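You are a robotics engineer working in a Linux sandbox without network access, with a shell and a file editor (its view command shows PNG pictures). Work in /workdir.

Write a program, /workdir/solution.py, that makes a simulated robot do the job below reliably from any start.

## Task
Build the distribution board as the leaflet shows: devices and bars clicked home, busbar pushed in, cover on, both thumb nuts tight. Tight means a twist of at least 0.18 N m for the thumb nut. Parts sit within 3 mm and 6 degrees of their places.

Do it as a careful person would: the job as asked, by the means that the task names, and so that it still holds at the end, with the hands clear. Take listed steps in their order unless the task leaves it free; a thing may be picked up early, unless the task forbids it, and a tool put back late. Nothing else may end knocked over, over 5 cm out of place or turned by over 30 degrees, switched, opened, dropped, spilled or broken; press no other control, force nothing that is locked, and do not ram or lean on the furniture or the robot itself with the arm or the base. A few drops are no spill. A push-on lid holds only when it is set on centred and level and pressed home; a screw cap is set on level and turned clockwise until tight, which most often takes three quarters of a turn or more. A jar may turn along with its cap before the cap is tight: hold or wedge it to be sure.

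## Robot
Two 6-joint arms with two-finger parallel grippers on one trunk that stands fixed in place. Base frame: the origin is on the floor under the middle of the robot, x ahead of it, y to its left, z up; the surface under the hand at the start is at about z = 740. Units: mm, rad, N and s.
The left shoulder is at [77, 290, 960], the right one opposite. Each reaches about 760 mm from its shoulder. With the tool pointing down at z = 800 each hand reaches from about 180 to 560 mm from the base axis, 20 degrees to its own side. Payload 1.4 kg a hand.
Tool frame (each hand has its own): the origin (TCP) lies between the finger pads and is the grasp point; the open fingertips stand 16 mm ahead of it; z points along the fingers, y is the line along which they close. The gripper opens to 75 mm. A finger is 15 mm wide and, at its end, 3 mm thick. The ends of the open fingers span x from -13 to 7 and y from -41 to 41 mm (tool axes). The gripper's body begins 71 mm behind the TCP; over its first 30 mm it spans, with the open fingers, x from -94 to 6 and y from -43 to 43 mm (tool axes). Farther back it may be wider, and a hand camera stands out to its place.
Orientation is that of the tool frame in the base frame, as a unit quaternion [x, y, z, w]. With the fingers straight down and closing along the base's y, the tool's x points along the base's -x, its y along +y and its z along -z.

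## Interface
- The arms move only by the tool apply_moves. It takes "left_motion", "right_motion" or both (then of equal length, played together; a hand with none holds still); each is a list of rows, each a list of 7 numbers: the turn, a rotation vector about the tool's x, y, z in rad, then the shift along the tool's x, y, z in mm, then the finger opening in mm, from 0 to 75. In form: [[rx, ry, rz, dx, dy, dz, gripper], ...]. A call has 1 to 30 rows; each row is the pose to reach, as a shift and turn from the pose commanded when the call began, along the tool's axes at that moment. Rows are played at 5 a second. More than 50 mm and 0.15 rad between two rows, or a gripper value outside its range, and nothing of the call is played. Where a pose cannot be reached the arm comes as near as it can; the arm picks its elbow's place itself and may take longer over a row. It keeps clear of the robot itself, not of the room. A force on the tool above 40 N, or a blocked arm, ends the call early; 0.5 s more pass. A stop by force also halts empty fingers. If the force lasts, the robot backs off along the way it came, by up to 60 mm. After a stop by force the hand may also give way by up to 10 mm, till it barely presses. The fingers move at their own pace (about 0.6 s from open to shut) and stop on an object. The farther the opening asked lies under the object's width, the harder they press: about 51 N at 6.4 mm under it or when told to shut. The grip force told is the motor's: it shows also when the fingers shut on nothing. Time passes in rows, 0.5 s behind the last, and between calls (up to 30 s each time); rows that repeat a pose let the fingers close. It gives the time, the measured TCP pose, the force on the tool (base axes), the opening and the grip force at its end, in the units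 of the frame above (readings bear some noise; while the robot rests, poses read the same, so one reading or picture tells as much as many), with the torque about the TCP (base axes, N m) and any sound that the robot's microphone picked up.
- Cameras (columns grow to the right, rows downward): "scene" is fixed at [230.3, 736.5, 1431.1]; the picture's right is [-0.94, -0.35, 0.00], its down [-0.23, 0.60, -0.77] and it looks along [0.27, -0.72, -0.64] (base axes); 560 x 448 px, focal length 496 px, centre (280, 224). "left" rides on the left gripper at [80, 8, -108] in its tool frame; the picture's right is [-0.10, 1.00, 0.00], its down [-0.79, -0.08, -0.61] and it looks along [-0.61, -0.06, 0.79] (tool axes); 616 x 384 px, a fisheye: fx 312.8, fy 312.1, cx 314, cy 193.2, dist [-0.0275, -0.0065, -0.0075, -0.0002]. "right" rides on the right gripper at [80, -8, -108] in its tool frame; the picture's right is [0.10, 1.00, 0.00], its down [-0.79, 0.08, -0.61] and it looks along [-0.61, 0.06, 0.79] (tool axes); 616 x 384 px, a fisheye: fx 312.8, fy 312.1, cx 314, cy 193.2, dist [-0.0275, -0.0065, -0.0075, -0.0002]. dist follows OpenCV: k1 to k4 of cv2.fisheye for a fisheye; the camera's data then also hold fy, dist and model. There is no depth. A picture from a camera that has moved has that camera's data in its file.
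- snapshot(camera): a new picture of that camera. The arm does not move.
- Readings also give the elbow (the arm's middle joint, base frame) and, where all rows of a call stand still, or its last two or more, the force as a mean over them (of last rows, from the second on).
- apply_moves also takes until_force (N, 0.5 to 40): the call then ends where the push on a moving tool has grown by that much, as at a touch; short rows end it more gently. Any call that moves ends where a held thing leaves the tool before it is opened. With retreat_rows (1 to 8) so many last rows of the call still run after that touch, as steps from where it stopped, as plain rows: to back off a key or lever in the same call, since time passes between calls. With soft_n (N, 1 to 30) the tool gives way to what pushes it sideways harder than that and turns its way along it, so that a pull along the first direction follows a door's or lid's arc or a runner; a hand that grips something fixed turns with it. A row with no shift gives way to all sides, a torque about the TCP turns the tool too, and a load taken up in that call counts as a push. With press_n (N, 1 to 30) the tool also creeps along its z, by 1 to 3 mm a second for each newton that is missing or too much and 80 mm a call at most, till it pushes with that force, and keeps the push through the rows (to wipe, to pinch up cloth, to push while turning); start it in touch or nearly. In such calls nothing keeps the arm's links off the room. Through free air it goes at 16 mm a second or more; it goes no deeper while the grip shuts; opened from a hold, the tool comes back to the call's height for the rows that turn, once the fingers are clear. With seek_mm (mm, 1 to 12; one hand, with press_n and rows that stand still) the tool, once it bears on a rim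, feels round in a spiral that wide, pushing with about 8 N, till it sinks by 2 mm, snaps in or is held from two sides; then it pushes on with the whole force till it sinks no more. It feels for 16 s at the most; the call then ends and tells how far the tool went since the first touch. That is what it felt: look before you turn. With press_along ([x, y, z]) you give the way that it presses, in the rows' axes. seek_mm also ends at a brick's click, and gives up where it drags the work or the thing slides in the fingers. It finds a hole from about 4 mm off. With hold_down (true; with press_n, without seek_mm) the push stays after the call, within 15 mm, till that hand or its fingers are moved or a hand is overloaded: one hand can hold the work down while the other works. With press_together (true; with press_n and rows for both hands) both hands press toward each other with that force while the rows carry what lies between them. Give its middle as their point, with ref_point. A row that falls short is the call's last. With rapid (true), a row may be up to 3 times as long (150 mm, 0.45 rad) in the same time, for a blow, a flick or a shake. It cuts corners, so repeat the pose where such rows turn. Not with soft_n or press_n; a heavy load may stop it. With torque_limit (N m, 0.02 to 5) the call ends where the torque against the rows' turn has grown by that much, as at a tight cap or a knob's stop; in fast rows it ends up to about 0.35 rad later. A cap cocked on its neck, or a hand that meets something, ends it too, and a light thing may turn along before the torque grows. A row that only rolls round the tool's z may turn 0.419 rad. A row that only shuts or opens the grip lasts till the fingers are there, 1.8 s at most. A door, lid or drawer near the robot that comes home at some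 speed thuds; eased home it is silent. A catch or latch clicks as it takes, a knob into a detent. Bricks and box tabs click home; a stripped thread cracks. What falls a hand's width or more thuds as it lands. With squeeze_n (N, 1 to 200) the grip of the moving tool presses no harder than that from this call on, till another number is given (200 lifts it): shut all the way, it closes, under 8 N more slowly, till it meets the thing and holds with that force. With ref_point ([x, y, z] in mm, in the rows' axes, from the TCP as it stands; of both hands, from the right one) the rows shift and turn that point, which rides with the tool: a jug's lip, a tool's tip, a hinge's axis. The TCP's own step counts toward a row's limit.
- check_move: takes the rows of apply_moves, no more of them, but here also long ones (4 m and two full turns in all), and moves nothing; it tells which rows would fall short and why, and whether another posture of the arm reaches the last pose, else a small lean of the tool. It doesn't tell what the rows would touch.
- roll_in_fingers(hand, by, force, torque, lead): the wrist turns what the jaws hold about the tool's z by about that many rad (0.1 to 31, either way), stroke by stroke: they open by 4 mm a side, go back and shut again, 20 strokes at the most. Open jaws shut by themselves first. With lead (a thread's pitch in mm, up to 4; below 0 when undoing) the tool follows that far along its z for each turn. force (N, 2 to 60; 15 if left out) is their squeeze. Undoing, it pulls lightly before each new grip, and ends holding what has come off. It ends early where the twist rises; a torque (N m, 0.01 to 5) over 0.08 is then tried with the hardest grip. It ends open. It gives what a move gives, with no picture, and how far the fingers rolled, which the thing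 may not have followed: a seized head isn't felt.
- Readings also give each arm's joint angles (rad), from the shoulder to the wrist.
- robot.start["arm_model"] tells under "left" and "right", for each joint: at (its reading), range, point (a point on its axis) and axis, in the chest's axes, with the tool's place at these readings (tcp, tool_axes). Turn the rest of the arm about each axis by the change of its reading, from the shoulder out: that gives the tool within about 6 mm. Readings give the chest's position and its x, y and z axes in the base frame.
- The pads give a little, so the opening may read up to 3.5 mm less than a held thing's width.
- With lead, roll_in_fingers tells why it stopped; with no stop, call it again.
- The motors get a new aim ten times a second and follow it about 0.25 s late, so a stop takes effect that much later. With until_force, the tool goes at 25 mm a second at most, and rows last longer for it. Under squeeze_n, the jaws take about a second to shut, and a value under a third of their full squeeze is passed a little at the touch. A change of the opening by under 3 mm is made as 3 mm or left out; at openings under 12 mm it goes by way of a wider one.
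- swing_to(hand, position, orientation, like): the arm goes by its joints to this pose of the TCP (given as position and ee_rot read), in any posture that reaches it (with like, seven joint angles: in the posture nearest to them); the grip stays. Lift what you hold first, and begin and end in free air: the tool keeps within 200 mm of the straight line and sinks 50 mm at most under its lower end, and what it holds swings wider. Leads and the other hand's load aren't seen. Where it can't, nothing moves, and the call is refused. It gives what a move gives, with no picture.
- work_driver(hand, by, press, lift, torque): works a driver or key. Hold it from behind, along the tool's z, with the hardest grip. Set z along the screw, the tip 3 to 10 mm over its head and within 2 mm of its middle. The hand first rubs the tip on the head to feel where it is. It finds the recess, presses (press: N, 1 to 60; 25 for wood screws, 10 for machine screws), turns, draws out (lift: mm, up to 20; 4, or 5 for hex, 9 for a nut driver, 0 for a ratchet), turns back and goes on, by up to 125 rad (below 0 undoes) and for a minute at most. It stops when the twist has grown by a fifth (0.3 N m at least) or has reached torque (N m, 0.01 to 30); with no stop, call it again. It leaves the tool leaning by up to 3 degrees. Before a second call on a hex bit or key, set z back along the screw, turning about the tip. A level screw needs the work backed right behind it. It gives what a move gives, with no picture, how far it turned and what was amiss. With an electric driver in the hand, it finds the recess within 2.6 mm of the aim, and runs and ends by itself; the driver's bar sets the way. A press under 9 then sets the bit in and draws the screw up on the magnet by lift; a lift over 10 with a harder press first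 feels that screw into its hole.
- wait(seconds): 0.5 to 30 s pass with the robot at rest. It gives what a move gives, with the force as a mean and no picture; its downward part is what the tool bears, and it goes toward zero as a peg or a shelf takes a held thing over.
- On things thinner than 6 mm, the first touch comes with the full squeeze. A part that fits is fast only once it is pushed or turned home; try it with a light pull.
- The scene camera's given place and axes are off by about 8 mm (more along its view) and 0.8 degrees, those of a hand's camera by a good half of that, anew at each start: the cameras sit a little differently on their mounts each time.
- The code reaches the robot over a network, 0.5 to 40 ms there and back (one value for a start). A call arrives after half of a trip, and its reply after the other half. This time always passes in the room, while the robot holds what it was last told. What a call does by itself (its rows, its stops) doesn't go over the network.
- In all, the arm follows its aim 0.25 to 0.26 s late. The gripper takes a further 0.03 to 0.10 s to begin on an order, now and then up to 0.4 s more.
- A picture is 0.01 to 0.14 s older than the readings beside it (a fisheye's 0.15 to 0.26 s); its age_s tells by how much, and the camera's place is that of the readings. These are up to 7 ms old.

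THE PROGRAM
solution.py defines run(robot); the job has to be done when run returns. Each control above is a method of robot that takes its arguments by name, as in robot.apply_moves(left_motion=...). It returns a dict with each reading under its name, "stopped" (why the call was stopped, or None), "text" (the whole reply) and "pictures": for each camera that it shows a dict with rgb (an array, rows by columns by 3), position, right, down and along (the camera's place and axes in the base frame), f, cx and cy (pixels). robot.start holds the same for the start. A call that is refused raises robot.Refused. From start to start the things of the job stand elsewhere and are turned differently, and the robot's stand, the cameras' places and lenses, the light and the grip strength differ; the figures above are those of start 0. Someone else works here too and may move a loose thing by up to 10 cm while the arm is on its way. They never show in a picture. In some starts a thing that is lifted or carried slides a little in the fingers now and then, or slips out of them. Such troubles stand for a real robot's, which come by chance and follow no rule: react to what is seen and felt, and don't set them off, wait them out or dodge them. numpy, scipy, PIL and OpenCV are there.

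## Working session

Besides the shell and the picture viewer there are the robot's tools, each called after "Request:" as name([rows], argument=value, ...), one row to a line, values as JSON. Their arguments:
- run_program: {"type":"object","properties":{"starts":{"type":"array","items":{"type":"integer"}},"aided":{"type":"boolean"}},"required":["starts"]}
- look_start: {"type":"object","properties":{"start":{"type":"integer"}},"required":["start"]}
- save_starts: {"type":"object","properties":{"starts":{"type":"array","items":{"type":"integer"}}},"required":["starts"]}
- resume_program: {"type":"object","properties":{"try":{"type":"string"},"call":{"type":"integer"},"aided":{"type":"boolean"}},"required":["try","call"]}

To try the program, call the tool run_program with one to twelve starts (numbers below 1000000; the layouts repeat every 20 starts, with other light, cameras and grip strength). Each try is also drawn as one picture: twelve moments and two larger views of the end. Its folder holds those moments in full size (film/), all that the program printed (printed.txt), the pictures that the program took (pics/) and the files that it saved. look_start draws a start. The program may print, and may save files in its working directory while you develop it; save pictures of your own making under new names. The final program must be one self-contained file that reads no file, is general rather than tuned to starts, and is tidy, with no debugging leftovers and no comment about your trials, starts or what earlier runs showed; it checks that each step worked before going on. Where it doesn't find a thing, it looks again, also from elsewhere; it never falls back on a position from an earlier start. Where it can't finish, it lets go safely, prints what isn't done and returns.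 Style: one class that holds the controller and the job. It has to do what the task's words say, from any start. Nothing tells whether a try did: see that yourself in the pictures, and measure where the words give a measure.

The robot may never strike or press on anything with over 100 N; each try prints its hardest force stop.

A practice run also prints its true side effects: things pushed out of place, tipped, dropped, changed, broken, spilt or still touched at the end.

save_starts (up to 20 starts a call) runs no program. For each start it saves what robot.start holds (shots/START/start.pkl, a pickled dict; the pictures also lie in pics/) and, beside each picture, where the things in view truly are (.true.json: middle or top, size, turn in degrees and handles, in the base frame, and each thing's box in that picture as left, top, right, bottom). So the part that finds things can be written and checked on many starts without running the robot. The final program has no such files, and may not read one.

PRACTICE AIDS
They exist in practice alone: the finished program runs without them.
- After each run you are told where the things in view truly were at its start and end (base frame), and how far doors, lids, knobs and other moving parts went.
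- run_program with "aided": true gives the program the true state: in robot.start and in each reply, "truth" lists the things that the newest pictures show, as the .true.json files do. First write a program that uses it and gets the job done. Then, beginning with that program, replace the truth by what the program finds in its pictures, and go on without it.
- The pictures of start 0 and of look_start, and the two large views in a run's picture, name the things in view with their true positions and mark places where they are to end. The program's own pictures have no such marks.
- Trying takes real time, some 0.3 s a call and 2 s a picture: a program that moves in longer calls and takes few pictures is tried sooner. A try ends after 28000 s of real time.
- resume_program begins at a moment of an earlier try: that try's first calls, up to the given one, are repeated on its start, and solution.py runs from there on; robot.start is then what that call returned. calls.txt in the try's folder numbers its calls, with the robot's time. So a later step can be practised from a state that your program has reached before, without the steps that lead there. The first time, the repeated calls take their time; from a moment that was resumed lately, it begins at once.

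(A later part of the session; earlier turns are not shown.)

```bash
cd /workdir && cat src/c_vision.py src/d_arm.py
```

```text
# ---------------------------------------------------------------- the gripper, in the tool frame

FINGER_FRONT = 6.5
FINGER = np.array([[16, -4.5, 2.2], [14, -6.5, 3.0], [2, -17.3, 5.1], [-10, -25.2, 7.2], [-46, -50.5, 22.0],
                   [-52, -58, 23.0], [-65, -92, 23.5]])  # sections: z, rear x, thickness
PAD_GIVE = 2.1  # how far shut fingers press into each other


def finger_sections(opening, side):
    return np.array([[(x, side * (opening / 2 + y), z) for x in (rear, FINGER_FRONT) for y in (0, thick)]
                     for z, rear, thick in FINGER])


def gripper_mask(lens, mount, opening):
    """Pixels that show neither the gripper nor the dark rim of the lens."""
    hidden = np.zeros(lens.size[::-1], np.uint8)
    lumps = [[(x, y + d, z) for x in (-90, -40, 0) for d in (0, 11) for z in (-62, -100)] for y in range(-44, 44, 11)]
    lumps.append([(x, y - opening / 2, z) for x in (-12, 7) for y in (-23, 0, 36) for z in (-58, -75)])
    for side in (-1, 1):
        sections = finger_sections(opening, side)
        lumps += [np.vstack(pair) for pair in zip(sections, sections[1:])]
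    for lump in lumps:
        pixels = project(lens, carry(inverse(mount), lump))
        cv2.fillConvexPoly(hidden, cv2.convexHull(np.round(pixels).astype(np.int32)), 1)
    rim = np.ones_like(hidden)
    cv2.circle(rim, tuple(int(c) for c in lens.centre), int(lens.focal[0] * 0.985), 0, -1)
    return cv2.dilate(hidden | rim, np.ones((5, 5), np.uint8), borderValue=1) == 0


# ---------------------------------------------------------------- colours and edges


def tones(rgb):
    """Log brightness and two log colour ratios."""
    red, green, blue = np.moveaxis(np.log(np.asarray(rgb, np.float32) + 14), -1, 0)
    return np.stack([(red + green + blue) / 3, 2 * (red - green), 1.2 * (red + green - 2 * blue) / 2], -1)


EDGE_WEIGHT = 0.3  # neighbouring samples of an edge err alike, so each counts little
PAINT_TONES = tones([COLOURS[name] for name in PAINTS])


def sample(image, pixels):
    pixels = np.asarray(pixels, np.float32)
    flat = pixels.reshape(-1, 2)
    padded = np.vstack([flat, np.zeros((-len(flat) % 1024, 2), np.float32)]).reshape(-1, 1024, 2)
    values = cv2.remap(image, padded, None, cv2.INTER_LINEAR, borderMode=cv2.BORDER_REPLICATE)
    return values.reshape(padded.size // 2, -1)[:len(flat)].reshape(pixels.shape[:-1] + image.shape[2:])


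def in_sight(view, pixels):
    column, row = np.round(np.moveaxis(pixels, -1, 0)).astype(int)
    return view.clear[np.clip(row, 0, view.clear.shape[0] - 1), np.clip(column, 0, view.clear.shape[1] - 1)]


def cast_scene(scene, directions):
    """Like cast, for a list of (shape, pose in the camera's frame); rays that miss get the table's paint."""
    count = len(directions)
    reach, paint, normal = np.full(count, np.inf), np.zeros(count, int), np.zeros((count, 3))
    owner = np.full(count, -1)
    for index, (form, pose) in enumerate(scene):
        middle = carry(pose, (form.low + form.high) / 2)
        aimed = np.flatnonzero(np.linalg.norm(np.cross(directions, middle), axis=1)
                               < np.linalg.norm(form.high - form.low) / 2)
        if len(aimed):
            near, colour, facing = cast(form, pose, directions[aimed])
            first = near < reach[aimed]
            rows = aimed[first]
            reach[rows], paint[rows], normal[rows], owner[rows] = near[first], colour[first], facing[first], index
    return reach, paint, normal, owner


def visible_edges(view, form, pose, others=(), spacing=3.0):
    """The edge samples of a shape that the view should show, with the contrast to expect across them."""
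    points = carry(pose, form.points)
    pixels = project(view.lens, points)
    ahead = project(view.lens, points + form.tangents @ pose[:3, :3].T) - pixels
    length = np.linalg.norm(ahead, axis=1)
    across = unit(ahead)[:, ::-1] * (1, -1)
    keep = np.flatnonzero(in_sight(view, pixels) & (length * np.linalg.norm(points, axis=1) > 90))
    offsets = np.array([-2.2, -0.3, 0.3, 2.2])
    cells = np.c_[np.round(pixels[keep] / spacing), form.source[keep]].astype(int)
    keep = keep[np.unique(cells @ np.array([1, 1 << 10, 1 << 20, 1 << 28, 1 << 31]), return_index=True)[1]]
    if not len(keep):
        return Record(index=keep, across=np.zeros((0, 2)), contrast=np.zeros((0, 3)), trust=np.zeros(0))
    probes = pixels[keep, None] + offsets[:, None] * across[keep, None]
    reach, paint, normal, owner = (v.reshape(len(keep), 4, *v.shape[1:]) for v in
                                   cast_scene([(form, pose), *others], rays(view.lens, probes).reshape(-1, 3)))
    distance = np.linalg.norm(points[keep], axis=1)

    def alike(i, j):
        return (paint[:, i] == paint[:, j]) & ((normal[:, i] * normal[:, j]).sum(1) > 0.7) & (owner[:, i] == owner[:, j])

    close = np.abs(reach[:, 1:3] - distance[:, None]) < 0.012 * distance[:, None] + 0.5
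    shown = close.any(1) & (reach[:, 1:3].min(1) > 0.975 * distance - 1) & ~alike(1, 2)
    painted = paint[:, 1] != paint[:, 2]
    wide = np.where(painted, (paint[:, 0] == paint[:, 1]) & (paint[:, 2] == paint[:, 3]), alike(0, 1) & alike(2, 3))
    shown &= wide & in_sight(view, probes).all(1)
    contrast = PAINT_TONES[paint[:, 2]] - PAINT_TONES[paint[:, 1]]
    trust = np.where(np.linalg.norm(contrast, axis=1) > 0.3, 1.0, 0.5)
    return Record(index=keep[shown], across=across[keep[shown]], contrast=contrast[shown], trust=trust[shown])


def edge_strength(step, contrast):
    """How well changes of tone fit the expected contrasts."""
    light, hue = contrast[..., 0], np.linalg.norm(contrast[..., 1:], axis=-1)
    along = (step[..., 1:] * unit(contrast[..., 1:])).sum(-1)
    bright = np.where(np.abs(light) > 0.6, np.maximum(step[..., 0] * np.sign(light), 0),
                      np.abs(step[..., 0]) * np.where(hue > 0.45, 0.5, 0.8))
    return np.where(hue > 0.45, np.maximum(along + np.minimum(bright, np.maximum(3 * along + 0.1, 0)), 0),
                    bright * np.exp(-np.linalg.norm(step[..., 1:], axis=-1) ** 2 / (0.1 + 2 * hue + bright) ** 2))


def find_edges(view, pixels, across, contrast, reach):
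    """Offsets along the normals to the best fitting edges of the picture, and their strengths from 0 to 1."""
    steps = np.arange(-reach - 1.5, reach + 1.6, 0.5)
    line = pixels[:, None] + steps[:, None] * across[:, None]
    along = across[:, None, ::-1] * (1.2, -1.2)
    profile = (sample(view.smooth, line) + sample(view.smooth, line + along) + sample(view.smooth, line - along)) / 3
    tone = tones(profile)
    strength = edge_strength(tone[:, 4:] - tone[:, :-4], contrast[:, None]) * in_sight(view, line[:, 2:-2])
    steps = steps[3:-3]
    peak = (strength[:, 1:-1] >= strength[:, :-2]) & (strength[:, 1:-1] > strength[:, 2:])
    merit = peak * strength[:, 1:-1] / (strength[:, 1:-1] + 0.25) * np.exp(-0.5 * (steps / reach) ** 2)
    best, rows = merit.argmax(1), np.arange(len(pixels))
    found = strength[rows, best + 1] * (merit[rows, best] > 0)
    # The place of the edge is taken from the plain colours, where blur is symmetric.
    change = profile[:, 4:] - profile[:, :-4]
    slope = np.maximum((change * unit(change[rows, best + 1])[:, None]).sum(-1), 0)
    window = np.clip(best[:, None] + 1 + np.arange(-3, 4), 0, slope.shape[1] - 1)
    weight = slope[rows[:, None], window]
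    weight = np.maximum(weight - 0.5 * weight.max(1, keepdims=True), 0) + 1e-6
    offset = (weight * (window - 1)).sum(1) / weight.sum(1) * 0.5 + steps[0]
    return offset, found ** 2 / (found ** 2 + 0.08 ** 2)


def pixel_slopes(lens, points, across):
    """Change of the pixels along their normals per shift (mm) and turn (rad) of points in the camera's frame."""
    here = project(lens, points)
    slide = np.stack([((project(lens, points + 0.05 * axis) - here) * across).sum(1) / 0.05 for axis in (X, Y, Z)], 1)
    return np.c_[slide, np.cross(points, slide)]


def adjoint(pose):
    """Turns a small shift and turn in a pose's own frame into one in the outer frame."""
    matrix = np.kron(np.eye(2), pose[:3, :3])
    matrix[:3, 3:] = np.cross(pose[:3, 3], pose[:3, :3].T).T
    return matrix


def edge_terms(view, form, pose, edges, reach):
    """Slopes (per step in the shape's own frame), offsets and weights that pull a shape onto the picture's edges."""
    if len(edges.index) < 3:
        return np.zeros((0, 6)), np.zeros(0), np.zeros(0)
    points = carry(pose, form.points[edges.index])
    offset, strength = find_edges(view, project(view.lens, points), edges.across, edges.contrast, reach)
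    return pixel_slopes(view.lens, points, edges.across) @ adjoint(pose), offset, strength * edges.trust


def robust(miss, scale):
    return 1 / (1 + (miss / scale) ** 2) ** 2


def firmness(frame_in_shape, millimetres, degrees):
    """How firmly a shape's pose is known, from its spreads along and about the axes of some frame."""
    weights = np.r_[np.broadcast_to(millimetres, 3), np.radians(np.broadcast_to(degrees, 3))] ** -2.0
    change = adjoint(inverse(frame_in_shape))
    return (change.T * weights) @ change


def fit_pose(views, form, pose, reaches, others=(), firm=None, expected=None):
    """Pulls a shape onto the edges of some pictures, against a firmness that holds it to an expected pose.
    Also tells how many of its edges were found, and how firmly they fix it."""
    firm = firmness(np.eye(4), 30, 10) if firm is None else firm
    for reach in reaches:
        terms, wanted = [], 10
        for view in views:
            into = inverse(view.camera)
            edges = visible_edges(view, form, into @ pose, [(other, into @ place) for other, place in others])
            terms.append(edge_terms(view, form, into @ pose, edges, reach))
            wanted += edges.trust.sum()
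        slopes, offsets, weights = (np.concatenate(column) for column in zip(*terms))
        back = np.zeros(6) if expected is None else untwist(inverse(pose) @ expected)
        step = np.zeros(6)
        for widen in (1.5, 1.5, 1, 1, 1):
            pull = weights * robust(slopes @ step - offsets, widen * max(reach / 2, 0.8))
            sharpness = EDGE_WEIGHT * (slopes.T * pull) @ slopes + firm
            step = np.linalg.solve(sharpness, EDGE_WEIGHT * (slopes.T * pull) @ offsets + firm @ back)
        pose = pose @ twist(step)
    return Record(pose=pose, score=pull.sum() / wanted, count=wanted, firm=sharpness)


def finger_outline(opening):
    """Points on the outline of the fingers as their camera sees it, with its direction and outward side."""
    opening = opening if opening > 1 else -PAD_GIVE
    depths = np.arange(15.0, -44, -2)
    rear, thick = (np.interp(-depths, -FINGER[:, 0], FINGER[:, column]) for column in (1, 2))
    samples = []
    for side in (-1, 1):
        lines = [(np.c_[0 * depths + FINGER_FRONT, side * (opening / 2 + thick), depths], side * Y)]
        if opening > 40:
            lines.append((np.c_[rear, 0 * depths + side * opening / 2, depths][1:], -X))
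        for line, outward in lines:
            samples += [(p, t, outward) for p, t in zip(line, unit(np.gradient(line, axis=0)))]
        samples += [((FINGER_FRONT, side * (opening / 2 + 1.1), FINGER[0, 0]), Y, Z)] * 4
    return np.array(samples).transpose(1, 0, 2)


def fit_mount(views, nominal):
    """The camera's true place on the tool, from the outline of the fingers in its pictures."""
    prior = np.diag(np.array([5, 5, 8, 0.008, 0.008, 0.008]) ** -2.0)
    tool = inverse(nominal)
    for reach in (24, 20, 14, 10, 6, 4, 3, 2, 2):
        terms = []
        for view in views:
            points, tangents, outward = finger_outline(view.opening)
            pixels, ahead, beyond = (project(view.lens, carry(tool, points + 0.1 * d)) for d in (0, tangents, outward))
            across = unit(ahead - pixels)[:, ::-1] * (1, -1)
            across *= np.sign(dot(beyond - pixels, across))[:, None]
            terms.append((pixel_slopes(view.lens, carry(tool, points), across),
                          *find_edges(view, pixels, across, np.tile(X, (len(points), 1)), reach)))
        slopes, offsets, weights = (np.concatenate(column) for column in zip(*terms))
        step = np.zeros(6)
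        for _ in range(5):
            pull = weights * robust(slopes @ step - offsets, max(reach / 2, 0.8))
            step = np.linalg.solve((slopes.T * pull) @ slopes + prior,
                                   (slopes.T * pull) @ offsets - prior @ untwist(tool @ nominal))
        tool = twist(step) @ tool
    return inverse(tool), pull.mean()


def rough_board_poses(view):
    """Likely poses of the board, from where the picture shows grey amid the table's colour."""
    tone = tones(view.smooth)
    warmth = np.clip((tone[..., 1] + tone[..., 2] - 0.45) / 0.25, -1, 1).astype(np.float32)
    ring = np.array([(x, y) for x in np.linspace(-1, 1, 13) for y in (-1, 1)]
                    + [(x, y) for x in (-1, 1) for y in np.linspace(-0.75, 0.75, 6)])
    points = np.vstack([np.c_[ring * (142, 77), 0 * ring[:, 0]], np.c_[ring * (160, 95), 0 * ring[:, 0] - PLATE]])
    places = np.array([(x, y, TABLE_TOP + PLATE) for x in range(380, 620, 6) for y in range(-220, 140, 6)])
    found = []
    for yaw in range(-114, -64, 3):
        pixels = project(view.lens, carry(inverse(view.camera), carry(turn(Z, yaw), points) + places[:, None]))
        score = (sample(warmth, pixels) * in_sight(view, pixels)) @ np.repeat((-1, 1), len(ring))
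        found.append((score.max(), shift(*places[score.argmax()]) @ turn(Z, yaw)))
    return [pose for _, pose in sorted(found, key=lambda entry: -entry[0])[:3]]
# ---------------------------------------------------------------- the arm
# Its angles are: heading, shoulder, elbow, wrist pitch, wrist sway and roll.

JOINTS = [0, 1, 3, 4, 5, 6]
STIFFNESS = np.array([80e3, 80e3, 80e3, 10e3, 10e3, 10e3])  # N mm per rad
# How far the readings may be off: joint offsets, sag of shoulder, pitch and sway, the arm's foot, the tool.
ERROR_SPREAD = np.r_[np.radians([1.0, 0.7, 0.7, 4.0, 1.5, 4.0, 0.4, 0.9, 0.7]),
                     4.0, 4.0, 4.0, np.radians([0.5, 0.5, 0.01]), 1.5, 1.5, 2.0, np.radians([0.5, 0.5, 0.5])]


def chain_of(model, chest):
    """The measures and angle limits of an arm from the robot's model of it."""
    point, axis = np.array(model["point"])[JOINTS] + chest, np.array(model["axis"])[JOINTS]
    tool = frame(np.transpose(model["tool_axes"]), model["tcp"] + chest)
    wrist = point[5] + axis[5] * (axis[5] @ (point[4] - point[5]))
    chain = Record(foot=np.r_[point[0, :2], point[1, 2]], lead=np.linalg.norm((point[1] - point[0])[:2]),
                   links=np.linalg.norm(np.diff([*point[1:4], wrist], axis=0), axis=1),
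                   wrist=carry(inverse(tool), wrist))
    angles = angles_of(chain, tool)
    nudged = tool_pose(chain, angles + 0.01 * np.eye(6))
    sense = np.sign((untwist(nudged @ inverse(tool))[:, 3:] * axis).sum(1))
    travel = np.array(model["range"])[JOINTS] - np.array(model["at"])[JOINTS, None]
    chain.limits = np.sort(angles[:, None] + sense[:, None] * travel).T
    return chain


def joint_points(chain, angles):
    """Places of shoulder, elbow, pitch joint and wrist."""
    heading, slopes = angles[..., :1], np.cumsum(angles[..., 1:4], -1)[..., None]
    outward = np.cos(heading) * X + np.sin(heading) * Y
    links = chain.links[:, None] * (np.sin(slopes) * outward[..., None, :] + np.cos(slopes) * Z)
    return np.cumsum(np.concatenate([(chain.foot + chain.lead * outward)[..., None, :], links], -2), -2)


def tool_pose(chain, angles):
    points = joint_points(chain, angles)
    heading, sway, roll = angles[..., :1], angles[..., 4:5], angles[..., 5:]
    side, link = np.cos(heading) * Y - np.sin(heading) * X, unit(points[..., 3, :] - points[..., 2, :])
    back, ahead = np.cross(side, link), np.cos(sway) * link + np.sin(sway) * side
    front = np.cos(roll) * back + np.sin(roll) * np.cross(ahead, back)
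    pose = np.zeros(angles.shape[:-1] + (4, 4)) + np.eye(4)
    pose[..., :3, :3] = np.stack([front, np.cross(ahead, front), ahead], -1)
    pose[..., :3, 3] = points[..., 3, :] - pose[..., :3, :3] @ chain.wrist
    return pose


def angles_of(chain, pose):
    """The inverse of tool_pose; out of reach the arm comes out stretched."""
    wrist = pose[..., :3, :3] @ chain.wrist + pose[..., :3, 3] - chain.foot
    front, ahead = pose[..., :3, 0], pose[..., :3, 2]
    outward = unit(wrist * (1, 1, 0))
    side = np.cross(Z, outward)
    link = unit(ahead - dot(ahead, side)[..., None] * side)
    joint = wrist - chain.links[2] * link
    far, high, (upper, fore) = dot(joint, outward) - chain.lead, joint[..., 2], chain.links[:2]
    elbow = np.arccos(np.clip((far ** 2 + high ** 2 - upper ** 2 - fore ** 2) / (2 * upper * fore), -1, 1))
    shoulder = np.arctan2(far, high) - np.arctan2(fore * np.sin(elbow), upper + fore * np.cos(elbow))
    pitch = np.pi - np.arctan2(dot(link, outward), -link[..., 2]) - shoulder - elbow
    back = np.cross(side, link)
    return np.stack([np.arctan2(outward[..., 1], outward[..., 0]), shoulder, elbow, pitch,
                     np.arcsin(dot(ahead, side)), np.arctan2(dot(front, np.cross(ahead, back)), dot(front, back))], -1)


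def slack(chain, angles):
    """Radians to the nearest joint limit; a nearly stretched elbow counts as one."""
    room = np.minimum(angles - chain.limits[0], chain.limits[1] - angles).min(-1)
    return np.minimum(room, angles[..., 2] - 0.3)


def joint_errors(errors, angles):
    loads = np.sin([angles[..., 1] - 0.6, angles[..., 1:4].sum(-1), angles[..., 4]])
    return errors[:6] + np.moveaxis(loads, 0, -1) * errors[6:9] @ np.eye(6)[[1, 3, 4]]


def foot_error(chain, errors):
    return shift(*chain.foot) @ twist(errors[9:15]) @ shift(*-chain.foot)


def true_pose(chain, errors, angles):
    """Where the tool really is when the motors read these angles."""
    return foot_error(chain, errors) @ tool_pose(chain, angles + joint_errors(errors, angles)) @ twist(errors[15:])


def motor_angles(chain, errors, pose):
    """The inverse of true_pose."""
    angles = angles_of(chain, inverse(foot_error(chain, errors)) @ pose @ inverse(twist(errors[15:])))
    return angles - joint_errors(errors, angles - joint_errors(errors, angles))


def aim_beyond(chain, errors, angles, point, force):
    """How far the soft motors must aim beyond some angles for a point of the tool to exert a force."""
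    points = true_pose(chain, errors, angles + 1e-4 * np.eye(7, 6)) @ np.r_[point, 1]
    return (points[:6] - points[6])[:, :3] / 1e-4 @ force / STIFFNESS


def calibrate(arms, board):
    """Fits both arms' errors to their sightings of the board, and returns the board's pose."""
    size = len(ERROR_SPREAD)
    for _ in range(4):
        matrix = np.diag(np.r_[1e-4, 1e-4, 1, np.tile(ERROR_SPREAD ** -2, len(arms))])
        pull = -np.concatenate([np.zeros(3)] + [arm.errors / ERROR_SPREAD ** 2 for arm in arms])
        for number, arm in enumerate(arms):
            if not arm.sightings:
                continue
            angles, seen, whiten = (np.array(column) for column in zip(*arm.sightings))

            def misses(errors, pose):
                steps = untwist(inverse(pose) @ true_pose(arm.chain, errors, angles) @ arm.mount @ seen)
                return (whiten @ steps[..., None])[..., 0]

            miss = misses(arm.errors, board)
            slopes = np.stack([misses(arm.errors, board @ twist(step)) - miss for step in 1e-4 * np.eye(6)[[0, 1, 5]]]
                              + [misses(arm.errors + step, board) - miss for step in 1e-4 * np.eye(size)], -1) / 1e-4
            weighted = slopes / np.sqrt(1 + dot(miss, miss) / 25)[:, None, None]
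            rows = np.r_[0:3, 3 + number * size + np.arange(size)]
            matrix[np.ix_(rows, rows)] += np.einsum("nki,nkj->ij", weighted, slopes)
            pull[rows] -= np.einsum("nki,nk->i", weighted, miss)
        step = np.linalg.solve(matrix, pull)
        board = board @ twist([step[0], step[1], 0, 0, 0, step[2]])
        for arm, change in zip(arms, step[3:].reshape(-1, size)):
            arm.errors = arm.errors + change
    return board


# ---------------------------------------------------------------- keeping clear of things


@functools.cache
def finger_balls(opening):
    """Points (x, y, z, 0) on both fingers."""
    depths = np.r_[16:-12:-4.0, -14:-66:-8.0]
    rear, thick = (np.interp(-depths, -FINGER[:, 0], FINGER[:, column]) for column in (1, 2))
    return np.array([(x, side * (opening / 2 + y), z, 0) for side in (-1, 1) for z, r, t in zip(depths, rear, thick)
                     for x in np.linspace(r, FINGER_FRONT, 3 + int(-r / 12)) for y in (0, t)])


def hand_balls(camera):
    """Balls (x, y, z, radius) that cover the gripper's body, its motor and the camera."""
    body = [(x, y, z, 10) for x in np.linspace(-85, -5, 6) for y in np.linspace(-35, 35, 5) for z in (-73, -88)]
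    motor = [(-44, 0, z, 32) for z in (-115, -140)]
    return np.array(body + motor + [(87, camera[1], -117, 19)] + [(x, 0, -118, 10) for x in (0, 20, 40, 60)])


def arm_balls(chain, angles):
    """Balls in the base frame that cover the forearm and the wrist."""
    points = joint_points(chain, angles)
    blend = np.array([[0, 1, 0, 0], [0, 0.7, 0.3, 0], [0, 0.45, 0.55, 0], [0, 0.2, 0.8, 0], [0, 0, 1, 0], [0, 0, 0, 1]])
    side = np.cos(angles[0]) * Y - np.sin(angles[0]) * X
    motor = points[3] + 55 * np.cross(unit(points[3] - points[2]), side)
    return np.c_[np.vstack([blend @ points, motor]), [45, 40, 40, 40, 45, 42, 42]]


def carry_balls(pose, balls):
    return np.c_[carry(pose, balls[:, :3]), balls[:, 3]]


def solids_of(items):
    """All the solid boxes of some (shape, pose) pairs."""
    return Record(centre=np.vstack([carry(pose, form.centre[form.solid]) for form, pose in items]),
                  axes=np.vstack([pose[:3, :3] @ form.axes[form.solid] for form, pose in items]),
                  half=np.vstack([form.half[form.solid] for form, _ in items]))


def clearance(solids, balls, enough=25.0):
    """The least gap between balls and solids, if it is less than enough."""
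    low, high = (balls[:, :3] - balls[:, 3:]).min(0), (balls[:, :3] + balls[:, 3:]).max(0)
    extent = (np.abs(solids.axes) @ solids.half[..., None])[..., 0] + enough
    near = ((solids.centre + extent > low) & (solids.centre - extent < high)).all(1)
    if not near.any():
        return enough
    nearby = Record(centre=solids.centre[near], axes=solids.axes[near], half=solids.half[near])
    return min(enough, (gaps(nearby, balls[:, :3]) - balls[:, 3:]).min())


# ---------------------------------------------------------------- ways to hold a part

PAD = np.array([-1.0, 0, 9])  # the middle of a fingertip's pad
PAD_POINTS = np.array([(x, 0, z) for z in np.arange(15.0, -12, -2) for x in np.arange(6.0, -26, -2)
                       if x > np.interp(-z, -FINGER[:, 0], FINGER[:, 1])])


def grips_of(sort):
    """Tool poses in a part's frame that hold it, with their widths and a cost that grows as the pads touch less."""
    grips = []
    own = solids_of([(sort.form, np.eye(4))])
    for axis, width, places in sort.holds:
        ahead = -X if axis[2] else -Z
        square = frame(np.c_[np.cross(axis, ahead), axis, ahead], (0, 0, 0))
        balls = np.vstack([finger_balls(width + 5), hand_balls((0, 0, 0))])
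        for place, pitch, flip in itertools.product(places, range(-180, 180, 5), (0, 180)):
            pose = shift(*place) @ turn(axis, pitch) @ square @ turn(Z, flip) @ shift(*-PAD)
            if min((stance @ pose)[2, 2] for stance in sort.stances) > -0.4:
                continue
            touch = min((gaps(own, carry(pose, PAD_POINTS + side * (width / 2 - 1) * Y)).min(1) < 0).sum()
                        for side in (-1, 1))
            if touch >= 10 and clearance(own, carry_balls(pose, balls)) > 1.0:
                grips.append((pose, width, (25 / touch) ** 2))
    poses, widths, costs = (np.array(column) for column in zip(*grips))
    return Record(poses=poses, widths=widths, costs=costs)


def penalty(room, least, easy):
    """A cost that is 1 where there is easy room, and endless where there is less than the least."""
    return np.where(room > least, (easy / np.maximum(room, least)) ** 2, np.inf)
```

```bash
cd /workdir && awk '$1>=107 && $1<=124' runs/011_start13/log.txt | cut -c1-330; echo ......; awk '$1>=236 && $1<=257' runs/011_start13/log.txt | cut -c1-330;  echo; tail -30 runs/011_start10/log.txt | cut -c1-250
```

```text
107.1   #93 l 1 rows [561.1  80.6 778.5] err [-2.   2.  -5.4] F [ 1.1 -0.4  0. ] w 13.00 g 58.20   
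107.1 settle [-0.4  -0.39 -0.12] [-0.06  0.03  0.02]
108.0   #94 l 2 rows [564.1  80.3 776.2] err [0.9 1.8 0.3] F [-0.6  0.2  0. ] w 13.00 g 57.80   
108.0 AT [-0.68 -2.77  5.61 -0.54  0.05  0.07]
109.0   #95 l 2 rows [563.8  80.8 774.4] err [10.4 -5.6 21.5] F [-0.9  1.   3.3] w 13.00 g 58.30   
109.0 PUSH 4 [ 0.01 -2.46  3.79 -0.46 -0.38  0.05]
110.1   #96 l 2 rows [563.   82.3 772.7] err [ 23.5 -14.6  47.2] F [-1.8  0.6  9.1] w 13.00 g 57.60   
110.1 PUSH 9 [ 1.68 -1.74  2.1  -0.63 -0.72  0.01]
111.0   #97 l 2 rows [562.4  82.1 771.6] err [ 38.4 -26.1  71.9] F [-1.4  1.7 13.9] w 13.00 g 57.80   
111.0 PUSH 14 [ 1.58 -1.06  0.97 -0.38 -0.97  0.03]
112.0   #98 l 2 rows [561.4  82.8 769.9] err [ 57.9 -39.8  98.8] F [-1.4  0.4 21.1] w 13.00 g 58.00   
112.0 PUSH 20 [ 2.44 -0.01 -0.76 -0.25 -1.3  -0.09]
113.4   #99 l 2 rows [560.1  77.7 775.7] err [ 78.8 -60.2 130.6] F [2.3 0.  1.8] w 13.00 g 57.80  stopped in row 2 (left hand): the arm was blocked; the commanded pose  
113.4 PUSH 26 [-3.92  1.72  5.09  0.44  1.63 -0.29]
116.4   #100 l 11 rows [560.7  80.3 774.7] err [103.  -73.6 152.7] F [ 0.6 -2.6  2.4] w 13.00 g 58.30  stopped in row 11 (left hand): the arm was blocked (hand on something  
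116.4 PUSH 32 [-1.    0.91  4.16  0.31  0.87  0.84]
117.3   #101 l 1 rows [562.1  81.9 773.4] err [-1.1  3.4 -2.5] F [2.1 0.3 2.9] w 13.00 g 58.30   
117.3 RELAX [ 1.82 -0.84  2.74 -0.38 -2.13  0.03]
118.3   #102 l 2 rows [567.4  77.9 781.5] err [ -6.5   8.5 -24.3] F [ 3.8  1.  -1.2] w 13.00 g 57.90   
118.3 PULL [-2.83 -6.54 10.93 -1.74 -0.74 -0.43]
119.4   #103 l 3 rows [561.4  82.9 771.6] err [ 5.4 -1.5 13. ] F [-1.5 -0.9  5.8] w 13.00 g 57.90   
119.4 BACK [ 3.11 -0.05  0.89 -0.07 -2.8  -0.05]
120.1   #104 l 1 rows [561.8  82.8 772.8] err [-1.3  2.3 -4.1] F [-2.6 -0.3  2.3] w 13.00 g 57.90   
121.3   #105 l 2 rows [560.7  86.1 767.1] err [-2.4  5.6 -9.8] F [-1.3  0.2  0.7] w 24.20 g 0.10   
122.6   #106 l 4 rows [558.3 103.4 801.2] err [ -4.8   3.8 -17.6] F [-0.5 -0.5 -1. ] w 24.20 g 0.10   
123.3   #107 l 1 rows [557.9 103.8 801.1] err [ -5.2   4.2 -17.7] F [ 1.8  0.3 -0.1] w 24.20 g 0.00   
123.3   #108 view 19 left
123.3 SEATED neutral bar 0.82 [-0.11 -0.33  0.7   0.18  0.06 -0.29]
123.3 PLAN earth bar left 20.70 w 21.50 lean 15.00 15.00 skew 0 [366.91 491.77 747.  ]
......
236.6   #203 r 1 rows [494.8 104.8 818. ] err [ -1.5  -5.8 -15.1] F [ 0.4 -0.3 -1.3] w 44.50 g 58.10   
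236.6 settle [-1.85  0.19 -2.25] [-0.28 -0.05  0.17]
237.5   #204 r 2 rows [495.3 105.3 818.4] err [-2.2 -5.5 -8.3] F [-0.7 -1.1 -0.8] w 44.50 g 58.00   
237.5 AT [-0.45 -1.29  6.15 -0.21  0.01  0.13]
238.4   #205 r 2 rows [496.  104.5 812.9] err [ 9.1  5.5 16. ] F [1.8 1.2 3.1] w 44.50 g 57.70   
238.4 PUSH 4 [ 0.84 -0.7   0.61 -0.34 -0.45 -0.26]
239.7   #206 r 3 rows [495.5 103.9 810.4] err [24.2 21.4 48.6] F [-1.9  0.1  6.1] w 44.50 g 57.90   
239.7 PUSH 9 [ 1.7  -1.39 -1.91 -0.53 -0.7  -0.43]
240.8   #207 r 3 rows [494.8 102.2 808.5] err [41.6 38.  79.3] F [-1.7 -0.2 10.2] w 44.50 g 58.10   
240.8 PUSH 14 [ 3.76 -2.54 -3.8  -0.97 -1.06 -0.55]
242.4   #208 r 3 rows [496.3 104.7 812. ] err [ 67.7  64.6 118. ] F [0.1 1.2 1.1] w 44.70 g 57.70  stopped in row 3 (right hand): the arm was blocked; the commanded pose heard: snap
242.4 PUSH 20 [ 0.35 -0.33 -0.27 -0.28 -0.17 -0.3 ]
245.6   #209 r 11 rows [496.1 104.5 811.7] err [ 94.7  90.4 148.1] F [ 3.6  3.7 -3. ] w 44.70 g 57.50  stopped in row 11 (right hand): the arm was blocked; the commanded pos 
245.6 PUSH 26 [-0.35 -0.17 -0.52  0.07  0.69 -0.5 ]
249.0   #210 r 13 rows [496.2 104.6 810.7] err [124.  118.1 172.3] F [-6.7 -3.1  2.8] w 44.70 g 58.10  stopped in row 13 (right hand): the arm was blocked; the commanded pos 
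249.0 PUSH 32 [-1.07  0.56 -1.49  0.67  1.29 -0.57]
249.8   #211 r 1 rows [496.  104.9 811.4] err [ -1.5  -5.9 -15.3] F [-7.4 -3.9  1. ] w 44.70 g 57.60   
249.8 RELAX [ 0.93 -0.34 -0.95 -0.04 -0.92 -0.53]
250.9   #212 r 3 rows [497.9 104.6 813.4] err [-10.2 -19.2 -52.2] F [-5.5 -2.5 -4.2] w 44.70 g 57.90   
250.9 PULL [ 1.41  1.54  1.05 -0.05 -1.09 -0.25]
252.2   #213 r 4 rows [495.4 104.5 811.3] err [5.7 2.4 7. ] F [4.  0.6 4.4] w 44.70 g 58.50   
252.2 BACK [ 1.66 -1.2  -1.05 -0.27 -1.23 -0.3 ]
253.0   #214 r 1 rows [495.2 105.5 811.6] err [ -1.4  -5.1 -14.1] F [-0.9 -2.  -1.4] w 44.70 g 57.80   
254.1   #215 r 2 rows [493.9 104.8 810.8] err [ -2.7  -5.8 -14.9] F [-0.4 -1.1  0.9] w 54.60 g 0.00   
255.4   #216 r 4 rows [491.2  67.3 829. ] err [ -5.3  -5.  -19.1] F [ 1.3  0.4 -0.6] w 54.60 g 0.10   
256.2   #217 r 1 rows [491.   67.4 828.5] err [ -5.5  -4.9 -19.6] F [ 0.6  0.9 -0.8] w 54.60 g 0.10   
256.2   #218 view 29 right
256.2 SEATED main switch 0.51 [ 0.75  0.27  0.57 -0.    0.03 -0.44]
256.2 PLAN earth leakage breaker left 8.08 w 44.60 lean 15.00 15.00 skew 0 [260.56 -27.92 757.7 ]

69.4   #64 r 1 rows [259.7 190.9 768.3] err [ 1.  -2.8  0.3] F [-0.7 -0.9 -0.9] w 21.00 g 59.00   
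69.4 settle [ 0.92 -2.77  0.39] [-0.06  0.17  0.36]
70.1   #65 r 1 rows [259.6 193.8 768.2] err [ 1.5 -1.8  0.4] F [-1.2 -0.3  0.1] w 21.00 g 59.60   
70.1 settle [0.9  0.09 0.26] [ 0.1  -0.02  0.26]
71.0   #66 r 2 rows [259.8 193.3 764. ] err [ 3.   6.4 20. ] F [-0.9 -1.2  3.7] w 21.00 g 59.40   
71.0 down [ 1.12  1.94 -0.28 -0.51  0.03  0.26]
71.8   #67 r 1 rows [259.8 194.  765.6] err [ 0.7 -1.2  1.8] F [1.8 0.5 0.7] w 21.00 g 59.20   
72.7   #68 r 2 rows [260.6 195.1 766.2] err [ 1.5 -0.1  2.4] F [-0.7 -0.5  0.5] w 31.10 g 0.00   
74.0   #69 r 4 rows [277.3 181.1 799. ] err [ 0.2 -0.5 -5. ] F [ 1.8  2.1 -0.1] w 31.10 g 0.10   
74.0 PLAN neutral bar left 6.97 w 56.00 lean 40.00 50.00 skew 0 seat
79.0   #70 r 19 rows [ 256.6 -468.7  977.4] err [3.4 2.  0.3] F [ 1.6 -0.2  0.2] w 31.10 g 0.10   
84.5   #71 l 24 rows [277.2 111.3 926.5] err [-1.3 -1.2  0.3] F [-0.6 -0.2  0.6] w 66.10 g 0.00   
86.0   #72 l 12 rows [274.5 118.4 881.1] err [ 17.  -42.3  86.5] F [-0.6 -1.3  4.4] w 65.80 g 0.00   left hand out of reach, approached as far as the arm can: row 5 (row 5: the arm would meet the robot's body; short by 10.0 mm and 0.0 rad)
86.0 PICK FAILED
86.0 PLAN neutral bar left 6.27 w 56.00 lean 40.00 50.00 skew 0 seat
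90.4   #73 l 23 rows [282.  122.6 876.9] err [ 20.2 -37.5  82.5] F [ 2.5 -0.8  3.4] w 65.80 g 0.00   left hand out of reach, approached as far as the arm can: row 16 (row 16: the arm would meet the robot's body; short by 6.0 mm and 0.0 rad)
90.4 PICK FAILED
90.4 PLAN neutral bar left 6.27 w 56.00 lean 40.00 50.00 skew 0 seat
94.7   #74 l 23 rows [280.6 122.7 877.9] err [ 18.8 -37.4  83.5] F [0.6 0.2 3.7] w 65.80 g 0.10   left hand out of reach, approached as far as the arm can: row 16 (row 16: the arm would meet the robot's body; short by 12.0 mm and 0.017 rad)
94.7 PICK FAILED
94.7 PLAN neutral bar left 6.27 w 56.00 lean 40.00 50.00 skew 0 seat
99.0   #75 l 23 rows [275.4 121.3 880.3] err [ 13.6 -38.8  85.9] F [-1.1 -0.4  5.5] w 65.80 g 0.00   left hand out of reach, approached as far as the arm can: row 16 (row 16: the arm would meet the robot's body; short by 13.0 mm and 0.017 rad)
99.0 PICK FAILED
99.0 PLAN neutral bar left 6.27 w 56.00 lean 40.00 50.00 skew 0 seat
103.3   #76 l 23 rows [282.7 122.2 874.8] err [ 20.9 -37.9  80.4] F [ 2.  -0.4  6.1] w 65.80 g 0.00   left hand out of reach, approached as far as the arm can: row 16 (row 16: the arm would meet the robot's body; short by 3.0 mm and 0.0 rad)
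103.3 PICK FAILED
103.3 GIVE UP
108.4   #77 l 23 rows [234.3 463.9 972.1] err [-4.4  2.6 -5.9] F [ 0.5 -0.2 -0.3] w 66.10 g 0.10   
109.1   #78 r 1 rows [ 256.3 -468.3  977.2] err [3.1 2.4 0.1] F [0.4 0.3 0.3] w 31.10 g 0.00   
109.8   #79 l 1 rows [234.2 464.3 972. ] err [-4.5  3.  -6. ] F [-1.  -0.8 -0.5] w 66.10 g 0.00   
```

```bash
cd /workdir && grep -n "heard" runs/011_start13/log.txt | cut -c1-260; awk '$1>=197 && $1<=208' runs/011_start13/log.txt | cut -c1-260; ls runs/011_start13 | head -20; head -5 runs/011_start13/calls.txt; grep -n "blocked" runs/011_start13/calls.txt | head -3 | cut -c1-600
```

```text
321:242.4   #208 r 3 rows [496.3 104.7 812. ] err [ 67.7  64.6 118. ] F [0.1 1.2 1.1] w 44.70 g 57.70  stopped in row 3 (right hand): the arm was blocked; the commanded pose heard: snap
421:320.4   #269 r 3 rows [492.3  59.5 808.9] err [55.6 55.9 94.7] F [ 3.9  1.  17.8] w 44.70 g 57.80   heard: snap
518:387.0   #327 l 2 rows [493.4  45.4 811.2] err [ 47.  -23.5  70.4] F [-2.6 -0.4 18. ] w 44.50 g 57.90   heard: snap
575:420.5   #360 l 2 rows [494.2  27.2 813.6] err [ 36.5 -16.5  52.3] F [ 0.5 -0.4 14.2] w 44.20 g 58.20   heard: snap
197.5   #167 r 2 rows [558.4 -32.3 775.3] err [ 0.9 -1.  -1.7] F [-0.7 -1.   0.6] w 13.00 g 57.80   
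197.5 AT [-1.22  0.92  5.97  0.18  0.09  0.06]
198.4   #168 r 2 rows [557.5 -35.2 769.8] err [10.1  5.4 15.1] F [1.9 0.1 3.2] w 13.00 g 58.00   
198.4 PUSH 4 [ 1.94 -0.04  0.44  0.06 -0.63 -0.16]
199.3   #169 r 2 rows [557.  -36.4 768.4] err [23.6 16.5 40.2] F [2.8 0.8 8.6] w 13.00 g 58.10   
199.3 PUSH 9 [ 3.28 -0.52 -0.99  0.12 -1.04 -0.26]
200.2   #170 r 2 rows [556.3 -37.4 767.1] err [38.4 28.5 63.7] F [ 0.9  0.9 12.7] w 13.00 g 57.40   
200.2 PUSH 14 [ 4.34 -1.33 -2.29 -0.18 -1.21 -0.13]
201.2   #171 r 2 rows [554.3 -37.  765.2] err [56.5 45.2 89.2] F [ 1.7  0.6 19.8] w 13.00 g 57.90   
201.2 PUSH 20 [ 4.03 -3.44 -4.21 -0.5  -1.52 -0.08]
202.6   #172 r 2 rows [557.2 -33.8 770.2] err [ 81.1  65.5 119. ] F [-0.7  0.   0.8] w 13.00 g 57.90  stopped in row 2 (right hand): the arm was blocked (hand on something  
202.6 PUSH 26 [-0.06 -0.37  0.95 -0.03  1.07 -0.22]
205.5   #173 r 10 rows [557.1 -34.1 770.5] err [103.8  82.8 141.3] F [-2.3  0.  -0.5] w 13.00 g 58.10  stopped in row 10 (right hand): the arm was blocked (hand on something 
205.5 PUSH 32 [ 0.93 -0.16  1.12  0.87 -0.89 -0.55]
206.2   #174 r 1 rows [557.5 -34.2 770.2] err [-0.  -2.9 -6.8] F [-0.6  1.   1. ] w 13.00 g 58.50   
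206.2 RELAX [ 1.31  0.03  0.77  0.22 -1.68 -0.53]
207.1   #175 r 2 rows [560.4 -30.  781.2] err [ -8.3  -9.6 -25. ] F [-1.9 -0.4 -1.5] w 13.00 g 58.40   
207.1 PULL [-3.43  3.14 11.85  0.73 -0.16  0.05]
calls.txt
film
film.png
log.txt
pics
printed.txt
solution.py
v000.pkl
v001.pkl
v002.pkl
v003.pkl
v004.pkl
v005.pkl
v006.pkl
v007.pkl
v008.pkl
v009.pkl
v010.pkl
v011.pkl
v012.pkl
1 3.0 s apply_moves
2 4.9 s apply_moves
3 6.1 s apply_moves
4 7.2 s apply_moves
5 7.9 s apply_moves
```

```bash
cd /workdir && awk '$1>=359' runs/011_start13/log.txt | grep -vE "settle|rows .*g 0\.[01]0 *$" | cut -c1-230 | head -90
```

```text
359.6 PLAN yellow breaker left 1.05 w 44.60 lean 20.00 20.00 skew 0 seat
364.1   #305 view 37 left
364.1 refit yellow breaker 0.60 243.50 [ 0.2  -0.37  1.  ] 0.57
369.1   #310 l 2 rows [336.8 455.2 802.7] err [2.  7.4 5.1] F [0.  0.8 1. ] w 44.50 g 57.50   
370.1   #311 l 2 rows [336.8 455.2 802.7] err [2.  7.4 5.1] F [ 0.6 -0.2  0.4] w 44.50 g 58.20   
371.0   #312 l 2 rows [332.3 452.5 813.7] err [-2.2  4.8  1.5] F [-0.6  0.1 -1.5] w 44.50 g 58.20   
376.2   #313 l 23 rows [500.4  43.2 833.3] err [5.3 6.2 4. ] F [ 1.6 -1.8 -1.2] w 44.50 g 57.80   
376.9   #314 l 1 rows [500.4  43.3 832.9] err [5.3 6.3 3.6] F [ 0.2 -0.7 -0.9] w 44.50 g 57.50   
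376.9   #315 view 38 left
376.9 grip 0.62 112.00 [ 1.32  0.12  1.39  0.46 -0.29 -0.09]
376.9 local board 0.63 352.00 [-0.11  0.62  0.26 -0.09  0.02 -0.09]
377.9   #316 l 1 rows [500.2  44.1 825.9] err [4.4 0.7 4.1] F [ 3.  -3.  -0.9] w 44.50 g 57.90   
378.7   #317 l 1 rows [499.9  44.8 825. ] err [7.2 1.8 6. ] F [-1.5 -0.7 -0.9] w 44.50 g 58.10   
379.4   #318 l 1 rows [498.   44.3 822.5] err [8.2 2.2 5.7] F [ 0.6 -0.9 -1.3] w 44.50 g 58.10   
380.1   #319 l 1 rows [497.4  43.8 822.1] err [9.2 2.3 5.7] F [ 3.7 -3.1 -0.6] w 44.50 g 57.60   
380.9   #320 l 1 rows [494.5  44.  818.1] err [7.4 2.8 1.9] F [ 2.1 -1.2 -1.3] w 44.50 g 58.50   
381.6   #321 l 1 rows [494.1  43.7 820.8] err [6.1 2.9 2. ] F [ 1.8 -1.2 -0.6] w 44.50 g 57.90   
382.3   #322 l 1 rows [494.2  43.9 821.5] err [5.1 3.3 2. ] F [-0.8  0.4 -1.9] w 44.50 g 57.50   
383.2   #323 l 2 rows [494.8  43.8 817.7] err [4.7 3.3 6. ] F [-1.6 -0.2 -0.4] w 44.50 g 57.70   
383.2 AT [-0.55 -1.26  3.85 -0.31  0.38  0.06]
384.0   #324 l 1 rows [494.9  44.1 815.1] err [12.7 -1.6 18.6] F [-1.7 -0.7  2.9] w 44.50 g 57.80   
384.0 PUSH 4 [-0.88 -1.13  1.26 -0.31  0.39  0.06]
384.9   #325 l 2 rows [494.7  44.1 814.1] err [23.  -8.4 35.9] F [-1.4  0.8  7.9] w 44.50 g 57.60   
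384.9 PUSH 9 [-0.97 -1.74  0.2  -0.7   0.46 -0.01]
385.9   #326 l 2 rows [494.2  44.8 813.2] err [ 33.6 -15.   52.5] F [-1.5 -0.6 12.3] w 44.50 g 57.90   
385.9 PUSH 14 [-1.86 -2.05 -0.66 -0.55  0.62  0.02]
387.0   #327 l 2 rows [493.4  45.4 811.2] err [ 47.  -23.5  70.4] F [-2.6 -0.4 18. ] w 44.50 g 57.90   heard: snap
387.0 PUSH 20 [-3.12 -2.9  -2.64 -0.62  1.2   0.01]
387.9   #328 l 2 rows [491.4  46.4 809.2] err [ 59.9 -32.   87. ] F [-2.   0.4 23.8] w 44.50 g 58.10   
387.9 PUSH 26 [-4.39 -5.29 -4.69 -1.02  1.43 -0.07]
388.9   #329 l 2 rows [489.2  47.5 804.1] err [ 73.3 -40.9  99.2] F [ 2.9 -2.6 27.6] w 44.50 g 58.20   
388.9 PUSH 32 [-5.81 -7.86 -9.83 -1.42  1.68 -0.07]
390.9   #330 l 7 rows [495.4  42.8 815.2] err [5.3 2.3 3.5] F [-1.6  0.8 -1.5] w 44.50 g 58.10   
390.9 RELAX [ 0.16 -0.48  1.38 -0.19  0.64 -0.16]
391.8   #331 l 2 rows [495.8  43.1 815.4] err [ -3.6   8.8 -15.9] F [-1.8  0.4 -5.4] w 44.50 g 58.00   
391.8 PULL [-0.06 -0.04  1.59 -0.14  0.56  0.02]
392.7   #332 l 2 rows [495.3  43.6 814.2] err [11.1 -0.8 14. ] F [-2.9  0.3  2.9] w 44.50 g 57.70   
392.7 BACK [-0.83 -0.6   0.39 -0.22  0.79  0.  ]
393.5   #333 l 1 rows [495.6  43.5 815.1] err [5.9 3.  3. ] F [ 0.2 -0.7  0. ] w 44.50 g 57.80   
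396.7   #337 view 39 left
396.7 SEATED yellow breaker 0.72 [-0.35 -0.42  0.44  0.31  0.36  0.01]
396.7 PLAN blue breaker left 1.25 w 44.60 lean 20.00 20.00 skew 0 seat
400.0   #340 view 40 left
400.0 refit blue breaker 0.72 242.50 [1.06 4.04 0.85] 1.20
402.7   #343 l 1 rows [521.4 248.3 826.3] err [4.7 8.2 6.5] F [ 3.2  0.3 -1. ] w 54.30 g 0.20   
406.0   #346 l 2 rows [521.  241.7 803.8] err [5.6 9.7 7.2] F [0.8 0.2 1.6] w 44.50 g 57.90   
407.0   #347 l 2 rows [521.  241.7 803.8] err [5.6 9.7 7.2] F [0.7 0.5 1.7] w 44.50 g 58.20   
407.9   #348 l 2 rows [516.8 242.2 810.3] err [ 1.   9.6 -1.6] F [-0.3  0.6 -1.1] w 44.50 g 58.10   
412.5   #349 l 20 rows [500.4  25.9 836. ] err [5.3 5.9 6.5] F [-3.9  1.  -1.6] w 44.20 g 58.10   
413.2   #350 l 1 rows [500.7  26.2 836.3] err [5.6 6.2 6.8] F [-1.4  0.2 -1.3] w 44.20 g 58.20   
413.2   #351 view 41 left
413.2 grip 0.62 116.50 [ 0.73  0.08  0.38  0.1  -0.84 -0.04]
413.2 local board 0.64 313.00 [ 0.45  0.4   0.44 -0.1  -0.13 -0.15]
414.1   #352 l 1 rows [499.7  27.3 824.7] err [4.  1.4 1.4] F [ 0.1 -2.5 -0.7] w 44.20 g 57.80   
414.8   #353 l 1 rows [499.3  27.3 825. ] err [6.5 2.4 2.6] F [-0.4  0.2 -0.6] w 44.20 g 58.10   
415.6   #354 l 1 rows [497.8  27.1 821.9] err [7.5 3.2 0.6] F [ 3.4 -1.7 -1.7] w 44.20 g 58.50   
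416.3   #355 l 1 rows [496.8  27.2 823.6] err [8.  4.1 1.3] F [-0.7 -1.3 -0.6] w 44.20 g 57.60   
417.0   #356 l 1 rows [495.9  26.2 823.4] err [7.9 4.  1.3] F [-1.3 -0.2 -0.8] w 44.20 g 57.40   
418.0   #357 l 2 rows [496.3  26.2 819.7] err [8.5 3.8 5.6] F [-0.4 -0.8 -0.5] w 44.20 g 58.00   
418.0 AT [ 0.19  0.5   4.34 -0.15 -0.25  0.06]
418.7   #358 l 1 rows [494.8  26.8 816.9] err [15.  -1.3 18.6] F [ 2.4 -0.6  5.2] w 44.20 g 58.00   
418.7 PUSH 4 [-1.1  -0.5   1.61  0.24  0.33  0.15]
419.6   #359 l 2 rows [494.3  27.4 815.4] err [25.2 -8.3 36. ] F [ 0.  -0.5  7.9] w 44.20 g 57.70   
419.6 PUSH 9 [-2.17 -1.26  0.1  -0.01  0.73  0.18]
420.5   #360 l 2 rows [494.2  27.2 813.6] err [ 36.5 -16.5  52.3] F [ 0.5 -0.4 14.2] w 44.20 g 58.20   heard: snap
420.5 PUSH 14 [-2.37 -1.17 -1.67  0.13  1.06  0.29]
421.5   #361 l 2 rows [493.1  28.  812.9] err [ 49.8 -25.8  72.1] F [ 0.7 -1.7 18.2] w 44.20 g 58.00   
421.5 PUSH 20 [-3.26 -2.48 -2.4  -0.08  1.14  0.09]
422.4   #362 l 2 rows [491.   29.3 810.1] err [ 62.9 -35.   88.4] F [-2.2  0.4 24.1] w 44.50 g 57.80   
422.4 PUSH 26 [-5.04 -5.2  -5.26 -0.67  1.54  0.22]
423.3   #363 l 2 rows [489.   30.7 804.5] err [ 76.8 -44.6 100.5] F [ 3.6 -2.2 29.7] w 44.50 g 57.90   
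423.3 PUSH 32 [ -6.95  -7.56 -10.89  -1.06   1.93   0.15]
425.6   #364 l 8 rows [495.8  26.7 816.6] err [8.  4.3 2.5] F [ 3.3 -3.5  0.1] w 44.50 g 57.10   
425.6 RELAX [-0.92  0.76  1.35  0.48  0.25  0.19]
426.5   #365 l 2 rows [495.8  26.  817.2] err [ -1.4  10.4 -17.4] F [ 0.8 -0.4 -5.5] w 44.50 g 57.60   
426.5 PULL [-0.29  0.63  1.94  0.37  0.33  0.34]
427.4   #366 l 2 rows [494.7  26.  815.7] err [12.9 -0.7 13.5] F [ 4.1 -3.   3. ] w 44.50 g 57.60   
427.4 BACK [-0.48 -0.41  0.43  0.4   0.48  0.18]
428.2   #367 l 1 rows [494.8  26.  816.2] err [7.8 3.6 1.7] F [ 6.1 -2.6 -1.4] w 44.50 g 58.50   
431.1   #371 view 42 left
431.1 SEATED blue breaker 0.73 [-0.06 -0.31  0.41  0.48  0.33  0.44]
```

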